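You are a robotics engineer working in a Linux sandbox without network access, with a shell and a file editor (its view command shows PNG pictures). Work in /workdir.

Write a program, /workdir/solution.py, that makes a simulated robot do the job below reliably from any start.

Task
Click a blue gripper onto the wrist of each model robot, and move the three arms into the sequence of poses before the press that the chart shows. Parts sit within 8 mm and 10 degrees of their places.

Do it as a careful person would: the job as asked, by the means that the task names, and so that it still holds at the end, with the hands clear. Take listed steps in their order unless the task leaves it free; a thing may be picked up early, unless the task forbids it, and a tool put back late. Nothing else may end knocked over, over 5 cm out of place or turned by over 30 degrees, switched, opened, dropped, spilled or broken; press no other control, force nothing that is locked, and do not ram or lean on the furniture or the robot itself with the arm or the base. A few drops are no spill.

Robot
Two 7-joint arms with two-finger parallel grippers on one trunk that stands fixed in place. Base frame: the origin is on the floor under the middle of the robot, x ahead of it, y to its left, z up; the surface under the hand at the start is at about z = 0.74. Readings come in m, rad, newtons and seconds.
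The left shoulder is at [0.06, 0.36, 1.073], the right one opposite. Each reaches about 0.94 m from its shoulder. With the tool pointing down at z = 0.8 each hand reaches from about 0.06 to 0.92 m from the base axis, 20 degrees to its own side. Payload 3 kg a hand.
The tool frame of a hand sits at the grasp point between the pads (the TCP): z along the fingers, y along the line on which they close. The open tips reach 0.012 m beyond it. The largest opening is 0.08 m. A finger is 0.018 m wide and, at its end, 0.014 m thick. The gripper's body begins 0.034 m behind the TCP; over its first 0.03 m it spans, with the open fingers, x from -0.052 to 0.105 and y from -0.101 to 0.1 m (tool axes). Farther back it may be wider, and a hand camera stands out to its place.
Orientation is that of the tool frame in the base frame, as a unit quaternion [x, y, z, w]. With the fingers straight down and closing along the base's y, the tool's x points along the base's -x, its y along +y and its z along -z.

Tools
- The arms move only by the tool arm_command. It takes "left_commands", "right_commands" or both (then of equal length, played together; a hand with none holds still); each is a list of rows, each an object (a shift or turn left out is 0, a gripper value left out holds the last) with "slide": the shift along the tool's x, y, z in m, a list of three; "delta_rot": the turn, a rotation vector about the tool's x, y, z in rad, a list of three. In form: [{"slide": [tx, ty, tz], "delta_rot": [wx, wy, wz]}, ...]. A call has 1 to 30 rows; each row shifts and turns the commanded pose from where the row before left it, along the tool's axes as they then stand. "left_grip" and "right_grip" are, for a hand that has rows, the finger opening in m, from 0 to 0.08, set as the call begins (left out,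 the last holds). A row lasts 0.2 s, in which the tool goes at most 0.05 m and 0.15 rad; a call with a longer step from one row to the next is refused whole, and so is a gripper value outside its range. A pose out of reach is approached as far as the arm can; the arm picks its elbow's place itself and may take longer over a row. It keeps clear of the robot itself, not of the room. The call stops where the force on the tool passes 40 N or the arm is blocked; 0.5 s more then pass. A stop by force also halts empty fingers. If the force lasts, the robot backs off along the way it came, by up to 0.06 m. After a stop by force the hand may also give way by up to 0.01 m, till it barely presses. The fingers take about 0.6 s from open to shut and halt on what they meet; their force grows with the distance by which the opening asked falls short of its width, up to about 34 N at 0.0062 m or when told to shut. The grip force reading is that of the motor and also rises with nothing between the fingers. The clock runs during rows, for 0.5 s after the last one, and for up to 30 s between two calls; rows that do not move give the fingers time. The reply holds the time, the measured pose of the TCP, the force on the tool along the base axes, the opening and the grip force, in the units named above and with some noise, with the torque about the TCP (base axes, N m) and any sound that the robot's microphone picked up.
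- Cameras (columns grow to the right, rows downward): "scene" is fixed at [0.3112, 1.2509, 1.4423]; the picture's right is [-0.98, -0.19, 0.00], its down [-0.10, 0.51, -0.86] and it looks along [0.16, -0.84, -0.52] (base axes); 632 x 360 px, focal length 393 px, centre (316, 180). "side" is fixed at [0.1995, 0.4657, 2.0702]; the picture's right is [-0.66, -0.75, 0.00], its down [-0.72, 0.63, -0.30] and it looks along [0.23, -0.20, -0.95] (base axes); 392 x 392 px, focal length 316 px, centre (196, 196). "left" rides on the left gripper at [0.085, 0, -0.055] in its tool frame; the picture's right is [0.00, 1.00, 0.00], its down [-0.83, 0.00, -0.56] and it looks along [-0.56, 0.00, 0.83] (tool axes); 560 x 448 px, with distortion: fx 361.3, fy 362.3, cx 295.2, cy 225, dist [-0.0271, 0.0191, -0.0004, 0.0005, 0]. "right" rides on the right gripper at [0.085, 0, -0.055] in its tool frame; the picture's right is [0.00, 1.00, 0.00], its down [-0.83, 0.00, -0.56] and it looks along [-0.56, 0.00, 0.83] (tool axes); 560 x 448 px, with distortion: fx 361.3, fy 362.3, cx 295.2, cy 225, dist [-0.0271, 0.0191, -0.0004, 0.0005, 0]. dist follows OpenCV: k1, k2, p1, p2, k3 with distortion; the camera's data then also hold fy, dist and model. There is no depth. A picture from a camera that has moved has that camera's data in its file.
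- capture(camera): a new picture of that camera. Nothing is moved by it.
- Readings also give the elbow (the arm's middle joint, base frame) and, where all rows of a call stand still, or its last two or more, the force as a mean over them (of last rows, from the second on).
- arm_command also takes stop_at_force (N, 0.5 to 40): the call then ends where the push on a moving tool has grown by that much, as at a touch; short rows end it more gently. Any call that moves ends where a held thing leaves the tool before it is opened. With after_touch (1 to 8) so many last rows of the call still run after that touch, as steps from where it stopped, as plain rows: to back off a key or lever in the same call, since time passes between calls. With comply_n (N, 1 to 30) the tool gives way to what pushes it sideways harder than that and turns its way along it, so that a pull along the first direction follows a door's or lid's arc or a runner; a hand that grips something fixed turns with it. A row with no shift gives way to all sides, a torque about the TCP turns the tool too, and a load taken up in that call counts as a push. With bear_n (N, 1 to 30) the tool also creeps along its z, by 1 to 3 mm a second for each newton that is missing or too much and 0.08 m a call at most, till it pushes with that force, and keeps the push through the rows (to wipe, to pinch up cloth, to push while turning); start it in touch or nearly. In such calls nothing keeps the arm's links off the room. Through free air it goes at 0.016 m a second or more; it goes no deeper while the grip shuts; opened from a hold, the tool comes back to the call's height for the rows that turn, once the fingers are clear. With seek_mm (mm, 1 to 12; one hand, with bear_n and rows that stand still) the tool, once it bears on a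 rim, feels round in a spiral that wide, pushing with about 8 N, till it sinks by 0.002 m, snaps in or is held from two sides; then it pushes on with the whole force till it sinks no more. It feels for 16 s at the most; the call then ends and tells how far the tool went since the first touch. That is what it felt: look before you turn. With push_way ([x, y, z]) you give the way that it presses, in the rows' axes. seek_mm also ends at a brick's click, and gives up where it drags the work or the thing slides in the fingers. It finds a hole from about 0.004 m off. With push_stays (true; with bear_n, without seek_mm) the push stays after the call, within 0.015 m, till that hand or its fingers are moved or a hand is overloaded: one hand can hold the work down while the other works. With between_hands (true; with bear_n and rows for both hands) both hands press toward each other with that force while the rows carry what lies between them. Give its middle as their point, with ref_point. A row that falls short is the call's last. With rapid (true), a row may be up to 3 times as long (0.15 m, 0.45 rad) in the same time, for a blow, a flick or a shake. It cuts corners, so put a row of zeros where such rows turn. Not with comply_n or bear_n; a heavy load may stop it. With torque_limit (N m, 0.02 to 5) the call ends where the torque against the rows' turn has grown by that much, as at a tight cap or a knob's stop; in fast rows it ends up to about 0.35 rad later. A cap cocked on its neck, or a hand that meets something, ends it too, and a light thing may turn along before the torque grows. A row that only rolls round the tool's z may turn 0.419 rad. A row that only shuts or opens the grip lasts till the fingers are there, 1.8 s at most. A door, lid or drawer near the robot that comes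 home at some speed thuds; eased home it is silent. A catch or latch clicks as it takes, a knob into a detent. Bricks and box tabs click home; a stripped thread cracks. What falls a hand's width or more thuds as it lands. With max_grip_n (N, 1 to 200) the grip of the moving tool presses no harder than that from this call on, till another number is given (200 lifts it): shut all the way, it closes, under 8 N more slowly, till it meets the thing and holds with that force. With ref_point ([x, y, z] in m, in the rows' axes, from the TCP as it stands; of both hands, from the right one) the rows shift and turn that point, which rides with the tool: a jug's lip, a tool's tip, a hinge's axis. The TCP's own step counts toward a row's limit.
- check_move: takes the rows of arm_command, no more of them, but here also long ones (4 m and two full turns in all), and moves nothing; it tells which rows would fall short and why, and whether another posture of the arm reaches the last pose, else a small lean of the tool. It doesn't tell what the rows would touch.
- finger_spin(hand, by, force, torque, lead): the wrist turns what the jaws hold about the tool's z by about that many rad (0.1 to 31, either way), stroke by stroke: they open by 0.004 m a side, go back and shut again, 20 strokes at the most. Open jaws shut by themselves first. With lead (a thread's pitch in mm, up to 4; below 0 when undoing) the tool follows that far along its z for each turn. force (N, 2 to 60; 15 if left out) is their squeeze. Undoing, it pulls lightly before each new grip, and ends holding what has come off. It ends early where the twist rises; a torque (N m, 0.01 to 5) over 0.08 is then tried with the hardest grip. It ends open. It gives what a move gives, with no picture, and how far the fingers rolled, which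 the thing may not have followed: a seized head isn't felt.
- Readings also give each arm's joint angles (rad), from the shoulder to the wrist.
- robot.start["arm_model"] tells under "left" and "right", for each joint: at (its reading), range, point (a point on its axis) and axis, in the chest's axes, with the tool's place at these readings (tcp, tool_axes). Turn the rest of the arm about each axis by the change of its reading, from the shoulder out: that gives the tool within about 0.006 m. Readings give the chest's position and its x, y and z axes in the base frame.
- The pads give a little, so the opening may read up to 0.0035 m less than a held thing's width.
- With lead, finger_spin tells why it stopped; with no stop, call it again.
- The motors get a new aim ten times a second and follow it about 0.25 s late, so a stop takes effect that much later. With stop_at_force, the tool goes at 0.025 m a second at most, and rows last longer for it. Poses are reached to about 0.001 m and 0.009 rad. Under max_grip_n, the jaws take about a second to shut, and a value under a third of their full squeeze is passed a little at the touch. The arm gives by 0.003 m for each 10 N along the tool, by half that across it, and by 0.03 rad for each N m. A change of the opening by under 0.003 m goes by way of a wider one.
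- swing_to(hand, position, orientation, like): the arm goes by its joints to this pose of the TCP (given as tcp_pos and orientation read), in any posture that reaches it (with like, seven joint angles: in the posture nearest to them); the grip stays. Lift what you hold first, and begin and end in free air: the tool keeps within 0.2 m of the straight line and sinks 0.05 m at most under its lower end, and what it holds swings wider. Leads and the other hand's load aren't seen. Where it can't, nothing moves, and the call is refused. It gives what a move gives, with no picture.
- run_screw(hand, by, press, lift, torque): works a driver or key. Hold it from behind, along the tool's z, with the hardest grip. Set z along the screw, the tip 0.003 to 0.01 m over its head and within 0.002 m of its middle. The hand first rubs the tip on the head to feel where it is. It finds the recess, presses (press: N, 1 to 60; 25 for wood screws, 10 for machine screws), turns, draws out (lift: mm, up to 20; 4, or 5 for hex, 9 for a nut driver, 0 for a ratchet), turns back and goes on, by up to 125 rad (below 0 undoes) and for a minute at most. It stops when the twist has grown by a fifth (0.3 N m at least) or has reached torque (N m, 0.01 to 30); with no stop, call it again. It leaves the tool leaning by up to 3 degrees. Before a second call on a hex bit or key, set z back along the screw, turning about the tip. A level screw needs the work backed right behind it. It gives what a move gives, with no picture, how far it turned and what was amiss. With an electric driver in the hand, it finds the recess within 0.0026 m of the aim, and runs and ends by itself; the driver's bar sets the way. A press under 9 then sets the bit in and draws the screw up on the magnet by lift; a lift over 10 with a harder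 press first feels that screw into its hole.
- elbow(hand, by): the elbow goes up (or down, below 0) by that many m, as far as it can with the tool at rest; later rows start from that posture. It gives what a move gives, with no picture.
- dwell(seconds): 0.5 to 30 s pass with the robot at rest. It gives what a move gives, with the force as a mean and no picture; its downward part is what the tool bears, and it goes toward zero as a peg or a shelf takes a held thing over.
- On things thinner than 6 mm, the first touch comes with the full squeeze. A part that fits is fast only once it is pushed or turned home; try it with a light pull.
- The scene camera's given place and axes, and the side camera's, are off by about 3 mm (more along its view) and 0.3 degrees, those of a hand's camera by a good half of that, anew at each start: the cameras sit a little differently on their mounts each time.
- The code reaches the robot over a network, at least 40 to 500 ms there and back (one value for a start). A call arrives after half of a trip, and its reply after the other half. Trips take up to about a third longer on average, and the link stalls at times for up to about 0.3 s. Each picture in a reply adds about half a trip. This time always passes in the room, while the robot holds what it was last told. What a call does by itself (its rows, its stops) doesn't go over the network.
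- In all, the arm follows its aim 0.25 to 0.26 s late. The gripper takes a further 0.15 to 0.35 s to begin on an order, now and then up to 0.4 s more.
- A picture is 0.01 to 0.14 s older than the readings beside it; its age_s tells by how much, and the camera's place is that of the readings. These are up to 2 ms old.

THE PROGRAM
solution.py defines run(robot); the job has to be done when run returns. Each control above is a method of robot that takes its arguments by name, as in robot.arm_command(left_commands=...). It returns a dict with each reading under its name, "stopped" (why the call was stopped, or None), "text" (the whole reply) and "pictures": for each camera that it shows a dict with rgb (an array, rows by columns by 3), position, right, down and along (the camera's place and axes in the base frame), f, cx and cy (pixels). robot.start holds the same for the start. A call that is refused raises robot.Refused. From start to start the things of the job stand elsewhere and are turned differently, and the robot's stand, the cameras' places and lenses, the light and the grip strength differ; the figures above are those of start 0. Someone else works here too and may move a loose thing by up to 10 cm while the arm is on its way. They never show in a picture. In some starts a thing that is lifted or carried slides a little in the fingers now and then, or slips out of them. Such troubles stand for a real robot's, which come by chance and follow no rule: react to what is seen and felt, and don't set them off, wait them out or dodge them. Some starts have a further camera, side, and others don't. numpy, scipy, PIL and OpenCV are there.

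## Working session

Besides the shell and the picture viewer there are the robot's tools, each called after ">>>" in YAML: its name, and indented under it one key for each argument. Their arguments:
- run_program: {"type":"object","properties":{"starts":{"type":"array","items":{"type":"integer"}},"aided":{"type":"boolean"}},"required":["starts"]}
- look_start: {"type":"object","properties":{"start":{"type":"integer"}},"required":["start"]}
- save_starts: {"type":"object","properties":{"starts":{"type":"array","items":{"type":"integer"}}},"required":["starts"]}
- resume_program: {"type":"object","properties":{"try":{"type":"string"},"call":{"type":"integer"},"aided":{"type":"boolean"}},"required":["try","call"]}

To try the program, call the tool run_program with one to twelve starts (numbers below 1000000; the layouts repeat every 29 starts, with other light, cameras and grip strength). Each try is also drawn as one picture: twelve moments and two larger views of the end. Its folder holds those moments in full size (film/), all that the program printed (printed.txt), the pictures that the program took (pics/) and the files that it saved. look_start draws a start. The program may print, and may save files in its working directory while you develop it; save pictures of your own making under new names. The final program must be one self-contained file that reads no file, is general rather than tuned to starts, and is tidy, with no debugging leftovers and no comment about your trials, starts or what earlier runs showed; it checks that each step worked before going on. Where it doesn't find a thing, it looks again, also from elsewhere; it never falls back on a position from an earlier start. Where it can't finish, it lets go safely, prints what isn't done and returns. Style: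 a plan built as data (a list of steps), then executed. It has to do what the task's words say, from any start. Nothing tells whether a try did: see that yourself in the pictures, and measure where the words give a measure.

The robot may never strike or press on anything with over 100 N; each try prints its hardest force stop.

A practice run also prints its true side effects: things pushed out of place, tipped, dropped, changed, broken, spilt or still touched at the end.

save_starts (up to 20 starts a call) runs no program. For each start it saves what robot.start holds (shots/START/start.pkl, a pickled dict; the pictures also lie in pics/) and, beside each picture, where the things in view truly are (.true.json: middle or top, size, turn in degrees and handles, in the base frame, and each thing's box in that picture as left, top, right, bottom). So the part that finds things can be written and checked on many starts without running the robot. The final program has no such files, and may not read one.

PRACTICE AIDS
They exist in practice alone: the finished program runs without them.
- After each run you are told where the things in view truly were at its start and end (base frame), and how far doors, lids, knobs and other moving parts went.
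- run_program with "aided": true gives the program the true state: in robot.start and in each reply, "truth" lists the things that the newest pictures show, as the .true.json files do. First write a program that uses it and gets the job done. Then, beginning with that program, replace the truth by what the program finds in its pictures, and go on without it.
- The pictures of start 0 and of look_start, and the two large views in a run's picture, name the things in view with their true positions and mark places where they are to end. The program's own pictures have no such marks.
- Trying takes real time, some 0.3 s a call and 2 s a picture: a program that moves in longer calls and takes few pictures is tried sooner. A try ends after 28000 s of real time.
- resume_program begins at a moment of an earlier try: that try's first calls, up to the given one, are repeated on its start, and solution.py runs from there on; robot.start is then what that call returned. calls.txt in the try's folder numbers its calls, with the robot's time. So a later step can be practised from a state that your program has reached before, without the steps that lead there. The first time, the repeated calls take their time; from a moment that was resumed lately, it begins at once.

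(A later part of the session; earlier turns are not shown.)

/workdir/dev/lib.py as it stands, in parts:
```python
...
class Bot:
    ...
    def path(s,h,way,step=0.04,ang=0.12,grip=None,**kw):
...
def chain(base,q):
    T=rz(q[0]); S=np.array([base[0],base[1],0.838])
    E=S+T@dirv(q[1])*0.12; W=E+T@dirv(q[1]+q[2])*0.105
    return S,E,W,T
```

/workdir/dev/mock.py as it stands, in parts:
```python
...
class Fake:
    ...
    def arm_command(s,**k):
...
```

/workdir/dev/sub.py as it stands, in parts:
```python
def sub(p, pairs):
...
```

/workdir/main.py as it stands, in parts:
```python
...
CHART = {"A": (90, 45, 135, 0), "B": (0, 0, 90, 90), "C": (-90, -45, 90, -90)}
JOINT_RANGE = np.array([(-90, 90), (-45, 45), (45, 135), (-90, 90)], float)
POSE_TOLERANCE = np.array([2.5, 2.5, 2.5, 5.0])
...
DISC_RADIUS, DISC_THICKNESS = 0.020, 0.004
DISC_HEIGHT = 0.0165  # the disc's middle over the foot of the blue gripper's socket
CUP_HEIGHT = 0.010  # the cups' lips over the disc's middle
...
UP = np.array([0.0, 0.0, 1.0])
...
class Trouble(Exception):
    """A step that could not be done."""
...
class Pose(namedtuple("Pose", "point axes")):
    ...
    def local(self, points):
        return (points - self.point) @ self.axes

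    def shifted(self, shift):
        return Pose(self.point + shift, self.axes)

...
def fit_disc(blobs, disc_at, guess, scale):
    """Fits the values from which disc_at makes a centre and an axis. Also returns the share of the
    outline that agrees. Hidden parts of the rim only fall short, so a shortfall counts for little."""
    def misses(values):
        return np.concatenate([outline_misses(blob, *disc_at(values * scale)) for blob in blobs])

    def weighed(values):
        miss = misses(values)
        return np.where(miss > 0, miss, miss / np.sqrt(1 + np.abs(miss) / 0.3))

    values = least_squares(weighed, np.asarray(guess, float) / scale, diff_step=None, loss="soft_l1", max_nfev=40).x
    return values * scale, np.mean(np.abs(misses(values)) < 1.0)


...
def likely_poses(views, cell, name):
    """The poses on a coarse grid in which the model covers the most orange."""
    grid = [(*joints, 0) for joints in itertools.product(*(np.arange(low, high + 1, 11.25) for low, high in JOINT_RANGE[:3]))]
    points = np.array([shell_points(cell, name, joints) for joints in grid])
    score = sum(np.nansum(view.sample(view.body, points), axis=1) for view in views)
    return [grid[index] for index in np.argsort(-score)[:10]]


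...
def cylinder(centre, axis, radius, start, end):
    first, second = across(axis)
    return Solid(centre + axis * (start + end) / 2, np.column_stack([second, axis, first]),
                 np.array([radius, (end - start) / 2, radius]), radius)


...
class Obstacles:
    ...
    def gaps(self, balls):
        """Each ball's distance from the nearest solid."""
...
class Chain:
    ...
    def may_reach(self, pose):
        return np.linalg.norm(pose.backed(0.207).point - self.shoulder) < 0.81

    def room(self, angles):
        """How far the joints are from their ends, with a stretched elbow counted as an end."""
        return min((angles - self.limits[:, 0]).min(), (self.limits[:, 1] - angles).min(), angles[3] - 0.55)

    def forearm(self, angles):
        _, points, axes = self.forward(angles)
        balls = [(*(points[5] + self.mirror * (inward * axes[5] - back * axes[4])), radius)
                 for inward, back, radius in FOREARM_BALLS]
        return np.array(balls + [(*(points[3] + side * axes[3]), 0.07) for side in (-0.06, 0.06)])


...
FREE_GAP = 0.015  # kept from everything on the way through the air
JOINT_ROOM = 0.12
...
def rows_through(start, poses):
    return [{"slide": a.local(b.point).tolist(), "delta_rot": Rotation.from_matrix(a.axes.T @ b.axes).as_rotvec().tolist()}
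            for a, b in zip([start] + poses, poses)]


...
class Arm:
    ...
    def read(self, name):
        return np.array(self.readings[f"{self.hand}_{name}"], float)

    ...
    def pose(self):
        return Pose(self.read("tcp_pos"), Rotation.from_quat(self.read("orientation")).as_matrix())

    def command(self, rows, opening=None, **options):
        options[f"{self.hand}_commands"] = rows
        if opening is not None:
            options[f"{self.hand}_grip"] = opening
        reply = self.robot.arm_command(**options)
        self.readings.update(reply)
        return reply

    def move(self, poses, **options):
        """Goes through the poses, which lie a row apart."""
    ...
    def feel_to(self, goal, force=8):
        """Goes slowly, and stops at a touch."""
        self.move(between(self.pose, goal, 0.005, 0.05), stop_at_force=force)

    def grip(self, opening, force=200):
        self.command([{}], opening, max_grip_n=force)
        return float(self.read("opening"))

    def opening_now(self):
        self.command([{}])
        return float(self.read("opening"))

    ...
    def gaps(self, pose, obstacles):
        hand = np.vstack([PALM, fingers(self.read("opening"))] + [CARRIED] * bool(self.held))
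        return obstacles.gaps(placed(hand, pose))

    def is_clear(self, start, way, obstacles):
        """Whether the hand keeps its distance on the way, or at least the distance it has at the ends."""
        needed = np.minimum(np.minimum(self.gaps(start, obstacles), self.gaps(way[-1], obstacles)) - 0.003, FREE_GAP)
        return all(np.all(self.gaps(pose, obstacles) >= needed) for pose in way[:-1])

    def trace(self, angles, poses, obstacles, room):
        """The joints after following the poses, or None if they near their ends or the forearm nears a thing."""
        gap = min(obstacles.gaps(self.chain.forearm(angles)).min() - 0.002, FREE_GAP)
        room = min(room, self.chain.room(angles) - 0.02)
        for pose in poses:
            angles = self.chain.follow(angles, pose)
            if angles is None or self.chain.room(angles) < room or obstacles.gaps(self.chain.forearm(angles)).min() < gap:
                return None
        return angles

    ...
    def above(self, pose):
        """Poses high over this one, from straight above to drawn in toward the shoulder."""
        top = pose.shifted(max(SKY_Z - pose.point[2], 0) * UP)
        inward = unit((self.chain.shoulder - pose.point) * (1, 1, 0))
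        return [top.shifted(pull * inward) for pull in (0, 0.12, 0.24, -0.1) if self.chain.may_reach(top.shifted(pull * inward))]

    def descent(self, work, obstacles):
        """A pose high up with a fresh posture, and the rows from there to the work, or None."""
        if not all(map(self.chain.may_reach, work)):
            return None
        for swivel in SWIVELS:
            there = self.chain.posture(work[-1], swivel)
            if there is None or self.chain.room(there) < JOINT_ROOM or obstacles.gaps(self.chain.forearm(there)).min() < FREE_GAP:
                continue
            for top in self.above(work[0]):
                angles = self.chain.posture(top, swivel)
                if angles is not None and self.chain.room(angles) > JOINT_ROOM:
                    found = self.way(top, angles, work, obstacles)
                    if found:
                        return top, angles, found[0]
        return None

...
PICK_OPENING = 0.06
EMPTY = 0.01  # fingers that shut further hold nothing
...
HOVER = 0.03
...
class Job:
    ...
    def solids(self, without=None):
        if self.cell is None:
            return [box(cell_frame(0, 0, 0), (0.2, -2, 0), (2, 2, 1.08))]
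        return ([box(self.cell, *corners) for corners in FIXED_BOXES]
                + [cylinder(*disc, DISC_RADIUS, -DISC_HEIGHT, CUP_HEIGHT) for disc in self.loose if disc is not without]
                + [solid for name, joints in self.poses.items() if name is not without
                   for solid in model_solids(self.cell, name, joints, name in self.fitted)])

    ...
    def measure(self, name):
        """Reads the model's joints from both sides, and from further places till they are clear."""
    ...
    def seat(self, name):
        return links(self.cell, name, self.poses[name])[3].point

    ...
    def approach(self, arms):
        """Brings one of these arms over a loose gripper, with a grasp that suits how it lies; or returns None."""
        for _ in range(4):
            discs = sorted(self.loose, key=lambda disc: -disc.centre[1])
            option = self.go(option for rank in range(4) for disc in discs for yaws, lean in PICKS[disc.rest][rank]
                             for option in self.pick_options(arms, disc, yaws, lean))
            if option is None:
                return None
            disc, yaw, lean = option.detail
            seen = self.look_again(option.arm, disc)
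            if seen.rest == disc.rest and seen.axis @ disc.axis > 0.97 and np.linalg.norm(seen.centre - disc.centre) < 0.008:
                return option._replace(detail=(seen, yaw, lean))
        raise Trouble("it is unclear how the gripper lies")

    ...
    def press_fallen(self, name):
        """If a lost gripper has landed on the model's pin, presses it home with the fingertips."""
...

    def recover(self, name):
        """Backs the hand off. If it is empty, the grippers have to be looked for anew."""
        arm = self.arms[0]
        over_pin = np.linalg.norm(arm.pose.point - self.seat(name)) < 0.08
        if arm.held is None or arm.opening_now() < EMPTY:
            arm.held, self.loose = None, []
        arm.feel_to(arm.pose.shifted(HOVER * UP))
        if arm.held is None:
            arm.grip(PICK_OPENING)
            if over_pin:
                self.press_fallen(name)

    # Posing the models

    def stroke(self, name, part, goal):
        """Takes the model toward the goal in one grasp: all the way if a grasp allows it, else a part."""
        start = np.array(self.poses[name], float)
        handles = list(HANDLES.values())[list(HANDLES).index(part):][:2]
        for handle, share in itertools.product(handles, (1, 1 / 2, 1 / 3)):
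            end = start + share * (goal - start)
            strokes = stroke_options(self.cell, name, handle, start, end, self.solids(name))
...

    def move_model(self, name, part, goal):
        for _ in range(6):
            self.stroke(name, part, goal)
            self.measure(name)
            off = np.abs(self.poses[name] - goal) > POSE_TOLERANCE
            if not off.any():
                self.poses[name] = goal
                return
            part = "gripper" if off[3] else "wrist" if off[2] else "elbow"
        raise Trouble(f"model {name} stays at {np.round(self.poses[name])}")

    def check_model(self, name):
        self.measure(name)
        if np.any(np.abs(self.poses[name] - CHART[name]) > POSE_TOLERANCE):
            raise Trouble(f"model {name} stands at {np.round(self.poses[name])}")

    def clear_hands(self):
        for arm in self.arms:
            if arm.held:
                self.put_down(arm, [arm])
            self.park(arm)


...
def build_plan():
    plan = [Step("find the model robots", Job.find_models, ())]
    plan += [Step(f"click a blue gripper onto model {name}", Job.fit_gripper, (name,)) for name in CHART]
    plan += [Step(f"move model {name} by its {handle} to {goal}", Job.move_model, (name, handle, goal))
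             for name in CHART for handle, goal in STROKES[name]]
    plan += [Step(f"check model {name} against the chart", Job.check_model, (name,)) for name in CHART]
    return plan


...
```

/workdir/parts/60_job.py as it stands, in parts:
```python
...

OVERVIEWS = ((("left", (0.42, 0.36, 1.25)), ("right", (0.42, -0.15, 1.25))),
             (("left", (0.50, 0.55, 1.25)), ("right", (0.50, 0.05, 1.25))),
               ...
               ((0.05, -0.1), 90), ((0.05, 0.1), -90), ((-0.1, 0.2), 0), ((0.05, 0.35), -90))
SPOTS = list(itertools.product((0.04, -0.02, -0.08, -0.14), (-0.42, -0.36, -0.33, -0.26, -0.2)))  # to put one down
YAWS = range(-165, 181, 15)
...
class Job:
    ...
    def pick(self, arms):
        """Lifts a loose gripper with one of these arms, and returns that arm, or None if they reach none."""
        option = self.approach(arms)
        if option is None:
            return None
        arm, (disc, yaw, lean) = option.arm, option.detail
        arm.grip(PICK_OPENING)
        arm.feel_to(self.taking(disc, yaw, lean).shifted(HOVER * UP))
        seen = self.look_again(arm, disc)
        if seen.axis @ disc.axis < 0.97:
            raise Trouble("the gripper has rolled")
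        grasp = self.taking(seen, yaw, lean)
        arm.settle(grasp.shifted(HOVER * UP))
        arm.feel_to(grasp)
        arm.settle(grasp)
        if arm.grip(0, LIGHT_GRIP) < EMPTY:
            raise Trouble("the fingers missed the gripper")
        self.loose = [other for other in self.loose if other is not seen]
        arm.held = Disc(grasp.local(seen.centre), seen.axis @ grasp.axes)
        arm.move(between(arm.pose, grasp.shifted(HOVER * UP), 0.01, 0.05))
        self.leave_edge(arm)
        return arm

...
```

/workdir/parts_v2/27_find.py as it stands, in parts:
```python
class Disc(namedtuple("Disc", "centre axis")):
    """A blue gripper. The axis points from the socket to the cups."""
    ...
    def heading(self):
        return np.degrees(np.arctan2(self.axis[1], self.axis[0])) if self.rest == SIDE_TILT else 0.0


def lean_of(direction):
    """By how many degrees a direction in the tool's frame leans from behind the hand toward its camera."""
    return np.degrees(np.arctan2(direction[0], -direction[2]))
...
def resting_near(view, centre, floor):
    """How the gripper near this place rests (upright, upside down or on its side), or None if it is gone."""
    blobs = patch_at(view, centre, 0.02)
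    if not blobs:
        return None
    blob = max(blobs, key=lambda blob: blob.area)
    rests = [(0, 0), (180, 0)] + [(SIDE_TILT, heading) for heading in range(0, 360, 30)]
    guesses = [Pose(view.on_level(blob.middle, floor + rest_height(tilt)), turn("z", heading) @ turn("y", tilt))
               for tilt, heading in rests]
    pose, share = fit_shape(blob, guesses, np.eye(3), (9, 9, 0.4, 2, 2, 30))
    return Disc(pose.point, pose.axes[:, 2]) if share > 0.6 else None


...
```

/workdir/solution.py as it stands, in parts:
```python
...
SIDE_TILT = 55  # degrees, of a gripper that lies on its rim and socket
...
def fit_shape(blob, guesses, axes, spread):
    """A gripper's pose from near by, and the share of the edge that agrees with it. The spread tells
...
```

```bash
cd /workdir; python3 - <<'E'
import sys; sys.path.insert(0,'dev')
from sub import sub
sub('parts/60_job.py',[
(("    def recover(","    # Posing"),'''    def recover(self, name):
        """Backs the hand off. If it is empty, the grippers have to be looked for anew."""
        arm = self.arms[0]
        over_pin = np.linalg.norm(arm.pose.point - self.seat(name)) < 0.08
        arm.feel_to(arm.pose.shifted(HOVER * UP))
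        if arm.held is None or arm.opening_now() < EMPTY:
            arm.held, self.loose = None, []
            arm.grip(PICK_OPENING)
            if over_pin:
                self.press_fallen(name)

'''),
(("    def move_model(","    def clear_hands("),'''    def check_model(self, name, goal):
        """Measures the model, and moves it on till it stands at the goal."""
        for strokes_left in range(5, -1, -1):
            self.measure(name)
            off = np.abs(self.poses[name] - goal) > POSE_TOLERANCE
            if not off.any():
                self.poses[name] = goal
                return
            if strokes_left:
                self.stroke(name, "gripper" if off[3] else "wrist" if off[2] else "elbow", goal)
        raise Trouble(f"model {name} stays at {np.round(self.poses[name])}")

    def move_model(self, name, part, goal):
        self.stroke(name, part, goal)
        self.check_model(name, goal)

'''),
('''            if seen.rest == disc.rest and seen.axis @ disc.axis > 0.97 and np.linalg.norm(seen.centre - disc.centre) < 0.008:
''','''            if seen.axis @ disc.axis > 0.97 and np.linalg.norm(seen.centre - disc.centre) < 0.008:
'''),
('''                + [cylinder(*disc, DISC_RADIUS, -DISC_HEIGHT, CUP_HEIGHT) for disc in self.loose if disc is not without]
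''','''                + [cylinder(*disc, DISC_RADIUS, -DISC_HEIGHT, CUP_HEIGHT) for disc in self.loose if disc is not without]
'''),
])
sub('parts/70_plan.py',[("Job.check_model, (name,))","Job.check_model, (name, CHART[name]))\n            ")])
sub('parts/70_plan.py',[("\n             for name in CHART]\n    return","\n             for name in CHART]\n    return")])
sub('parts/40_arm.py',[
('''        reply = self.robot.arm_command(**options)
''','''        try:
            reply = self.robot.arm_command(**options)
        except self.robot.Refused as refusal:
            raise Trouble(f"a move of the {self.hand} hand was refused ({refusal})") from refusal
'''),
('''            if angles is None or self.chain.room(angles) < room or obstacles.gaps(self.chain.forearm(angles)).min() < gap:
''','''            if angles is None or self.chain.room(angles) < room or self.forearm_gap(angles, obstacles) < gap:
'''),
('''        gap = min(obstacles.gaps(self.chain.forearm(angles)).min() - 0.002, FREE_GAP)
''','''        gap = min(self.forearm_gap(angles, obstacles) - 0.002, FREE_GAP)
'''),
('''            if there is None or self.chain.room(there) < JOINT_ROOM or obstacles.gaps(self.chain.forearm(there)).min() < FREE_GAP:
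''','''            if there is None or self.chain.room(there) < JOINT_ROOM or self.forearm_gap(there, obstacles) < FREE_GAP:
'''),
('''    def is_clear(self''','''    def forearm_gap(self, angles, obstacles):
        return obstacles.gaps(self.chain.forearm(angles)).min()

    def is_clear(self'''),
('''        return [top.shifted(pull * inward) for pull in (0, 0.12, 0.24, -0.1) if self.chain.may_reach(top.shifted(pull * inward))]
''','''        return list(filter(self.chain.may_reach, (top.shifted(pull * inward) for pull in (0, 0.12, 0.24, -0.1))))
'''),
('''    return [{"slide": a.local(b.point).tolist(), "delta_rot": Rotation.from_matrix(a.axes.T @ b.axes).as_rotvec().tolist()}
''','''    return [{"slide": a.local(b.point).tolist(),
             "delta_rot": Rotation.from_matrix(a.axes.T @ b.axes).as_rotvec().tolist()}
'''),
])
sub('parts/27_find.py',[
('''    grid = [(*joints, 0) for joints in itertools.product(*(np.arange(low, high + 1, 11.25) for low, high in JOINT_RANGE[:3]))]
''','''    grid = list(itertools.product(*(np.arange(low, high + 1, 11.25) for low, high in JOINT_RANGE[:3]), [0]))
''')])
sub('parts/25_disc.py',[("diff_step=None, ","")])
E
dev/build.sh dev; awk 'length>120{print FILENAME": "FNR": "length}' main.py; python3 -m pyflakes main.py 2>&1 | head; python3 - <<'E'
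import re
s=open('/workdir/main.py').read()
names=set(re.findall(r'^\s*def (\w+)',s,re.M))|set(re.findall(r'^([A-Z_]+)\b',s,re.M))|set(re.findall(r'^class (\w+)',s,re.M))
print([n for n in names if len(re.findall(r'\b'+n+r'\b',s))<2])
print(len(s.split('\n')))
E
sed -n '/^def build_plan/,/^def run/p' main.py; OMP_NUM_THREADS=1 timeout 550 python3 dev/mock.py 1 12 22 25 | cut -c1-220
```

```text
python3.13: No module named pyflakes
[]
1334
def build_plan():
    plan = [Step("find the model robots", Job.find_models, ())]
    plan += [Step(f"click a blue gripper onto model {name}", Job.fit_gripper, (name,)) for name in CHART]
    plan += [Step(f"move model {name} by its {handle} to {goal}", Job.move_model, (name, handle, goal))
             for name in CHART for handle, goal in STROKES[name]]
    plan += [Step(f"check model {name} against the chart", Job.check_model, (name, CHART[name]))
             for name in CHART]
    return plan


def run(robot):
1 B[0.45, 0.465] ok views8 Al^1.02 Bl^1.02 lrest0 t22 Cl^1.02 l l l l l l l l l l l l rows1595 calls201 sw32 cpu26 room0.12
12 B[0.45, 0.315] ok views8 Al^1.11 Bl^1.02 Cl^1.02 l l l l l l l l r l l rows1614 calls196 sw31 cpu16 room0.12
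22 B[0.5, 0.265] ok views8 Al^1.02 Bl^1.02 lrest0 t22 Cl^1.02 l l l l l l l l r l l rows1630 calls193 sw29 cpu60 room0.12
25 B[0.5, 0.315] ok views8 Al^1.02 Bl^1.02 rrest0 t22 Cr^1.02 l l l l l l l l r l l rows1652 calls193 sw28 cpu22 room0.12
```

```bash
cd /workdir; python3 - <<'E'
import sys; sys.path.insert(0,'dev')
from sub import sub
sub('parts/27_find.py',[
('''    pose, share = fit_shape(blob, guesses, np.eye(3), (9, 9, 0.4, 2, 2, 30))
    return Disc(pose.point, pose.axes[:, 2]) if share > 0.6 else None
''','''    for spread in ((9, 9, 0.4, 2, 2, 30), (9, 9, 4, 20, 20, 30)):  # on the level, or propped on something
        pose, share = fit_shape(blob, guesses, np.eye(3), spread)
        if share > 0.6:
            return Disc(pose.point, pose.axes[:, 2])
    return None
''')])
sub('parts/60_job.py',[
('''            if seen.axis @ disc.axis > 0.97 and np.linalg.norm(seen.centre - disc.centre) < 0.008:
''','''            if seen.lies_like(disc) and np.linalg.norm(seen.centre - disc.centre) < 0.008:
'''),
("        if seen.axis @ disc.axis < 0.97:\n","        if not seen.lies_like(disc):\n"),
("OVERVIEWS = ","# Where the hands look from: for the cell in the base frame; for dials and loose grippers in the cell's, with a yaw.\nOVERVIEWS = "),
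("(-0.42, -0.36, -0.33, -0.26, -0.2)))  # to put one down","(-0.42, -0.36, -0.33, -0.26, -0.2)))  # for regrasping"),
])
sub('parts/27_find.py',[
('''if self.rest == SIDE_TILT else 0.0
''','''if self.rest == SIDE_TILT else 0.0

    def lies_like(self, other):
        return self.rest == other.rest and self.axis @ other.axis > 0.97
''')])
sub('parts/70_plan.py',[("Job.check_model, (name, CHART[name]))\n             for name in CHART]","Job.check_model, (name, CHART[name])) for name in CHART]")])
E
dev/build.sh final; awk 'length>120{print FILENAME": "FNR": "length}' solution.py; grep -n "open(\|truth\|import" solution.py; OMP_NUM_THREADS=1 STEPS=4 timeout 300 python3 dev/mock.py 0 4 | cut -c1-200
```

```text
6:import itertools
7:from collections import namedtuple
9:import cv2
10:import numpy as np
11:from scipy.optimize import least_squares
12:from scipy.spatial.transform import Rotation
0 B[0.45, 0.215] ok views8 Al^1.11 Bl^1.02 Cl^1.02 rows557 calls62 sw7 cpu2 room0.15
4 B[0.6, 0.115] ok views8 Al^1.02 Br^1.02 Cr^1.02 rows606 calls61 sw5 cpu2 room0.04
```

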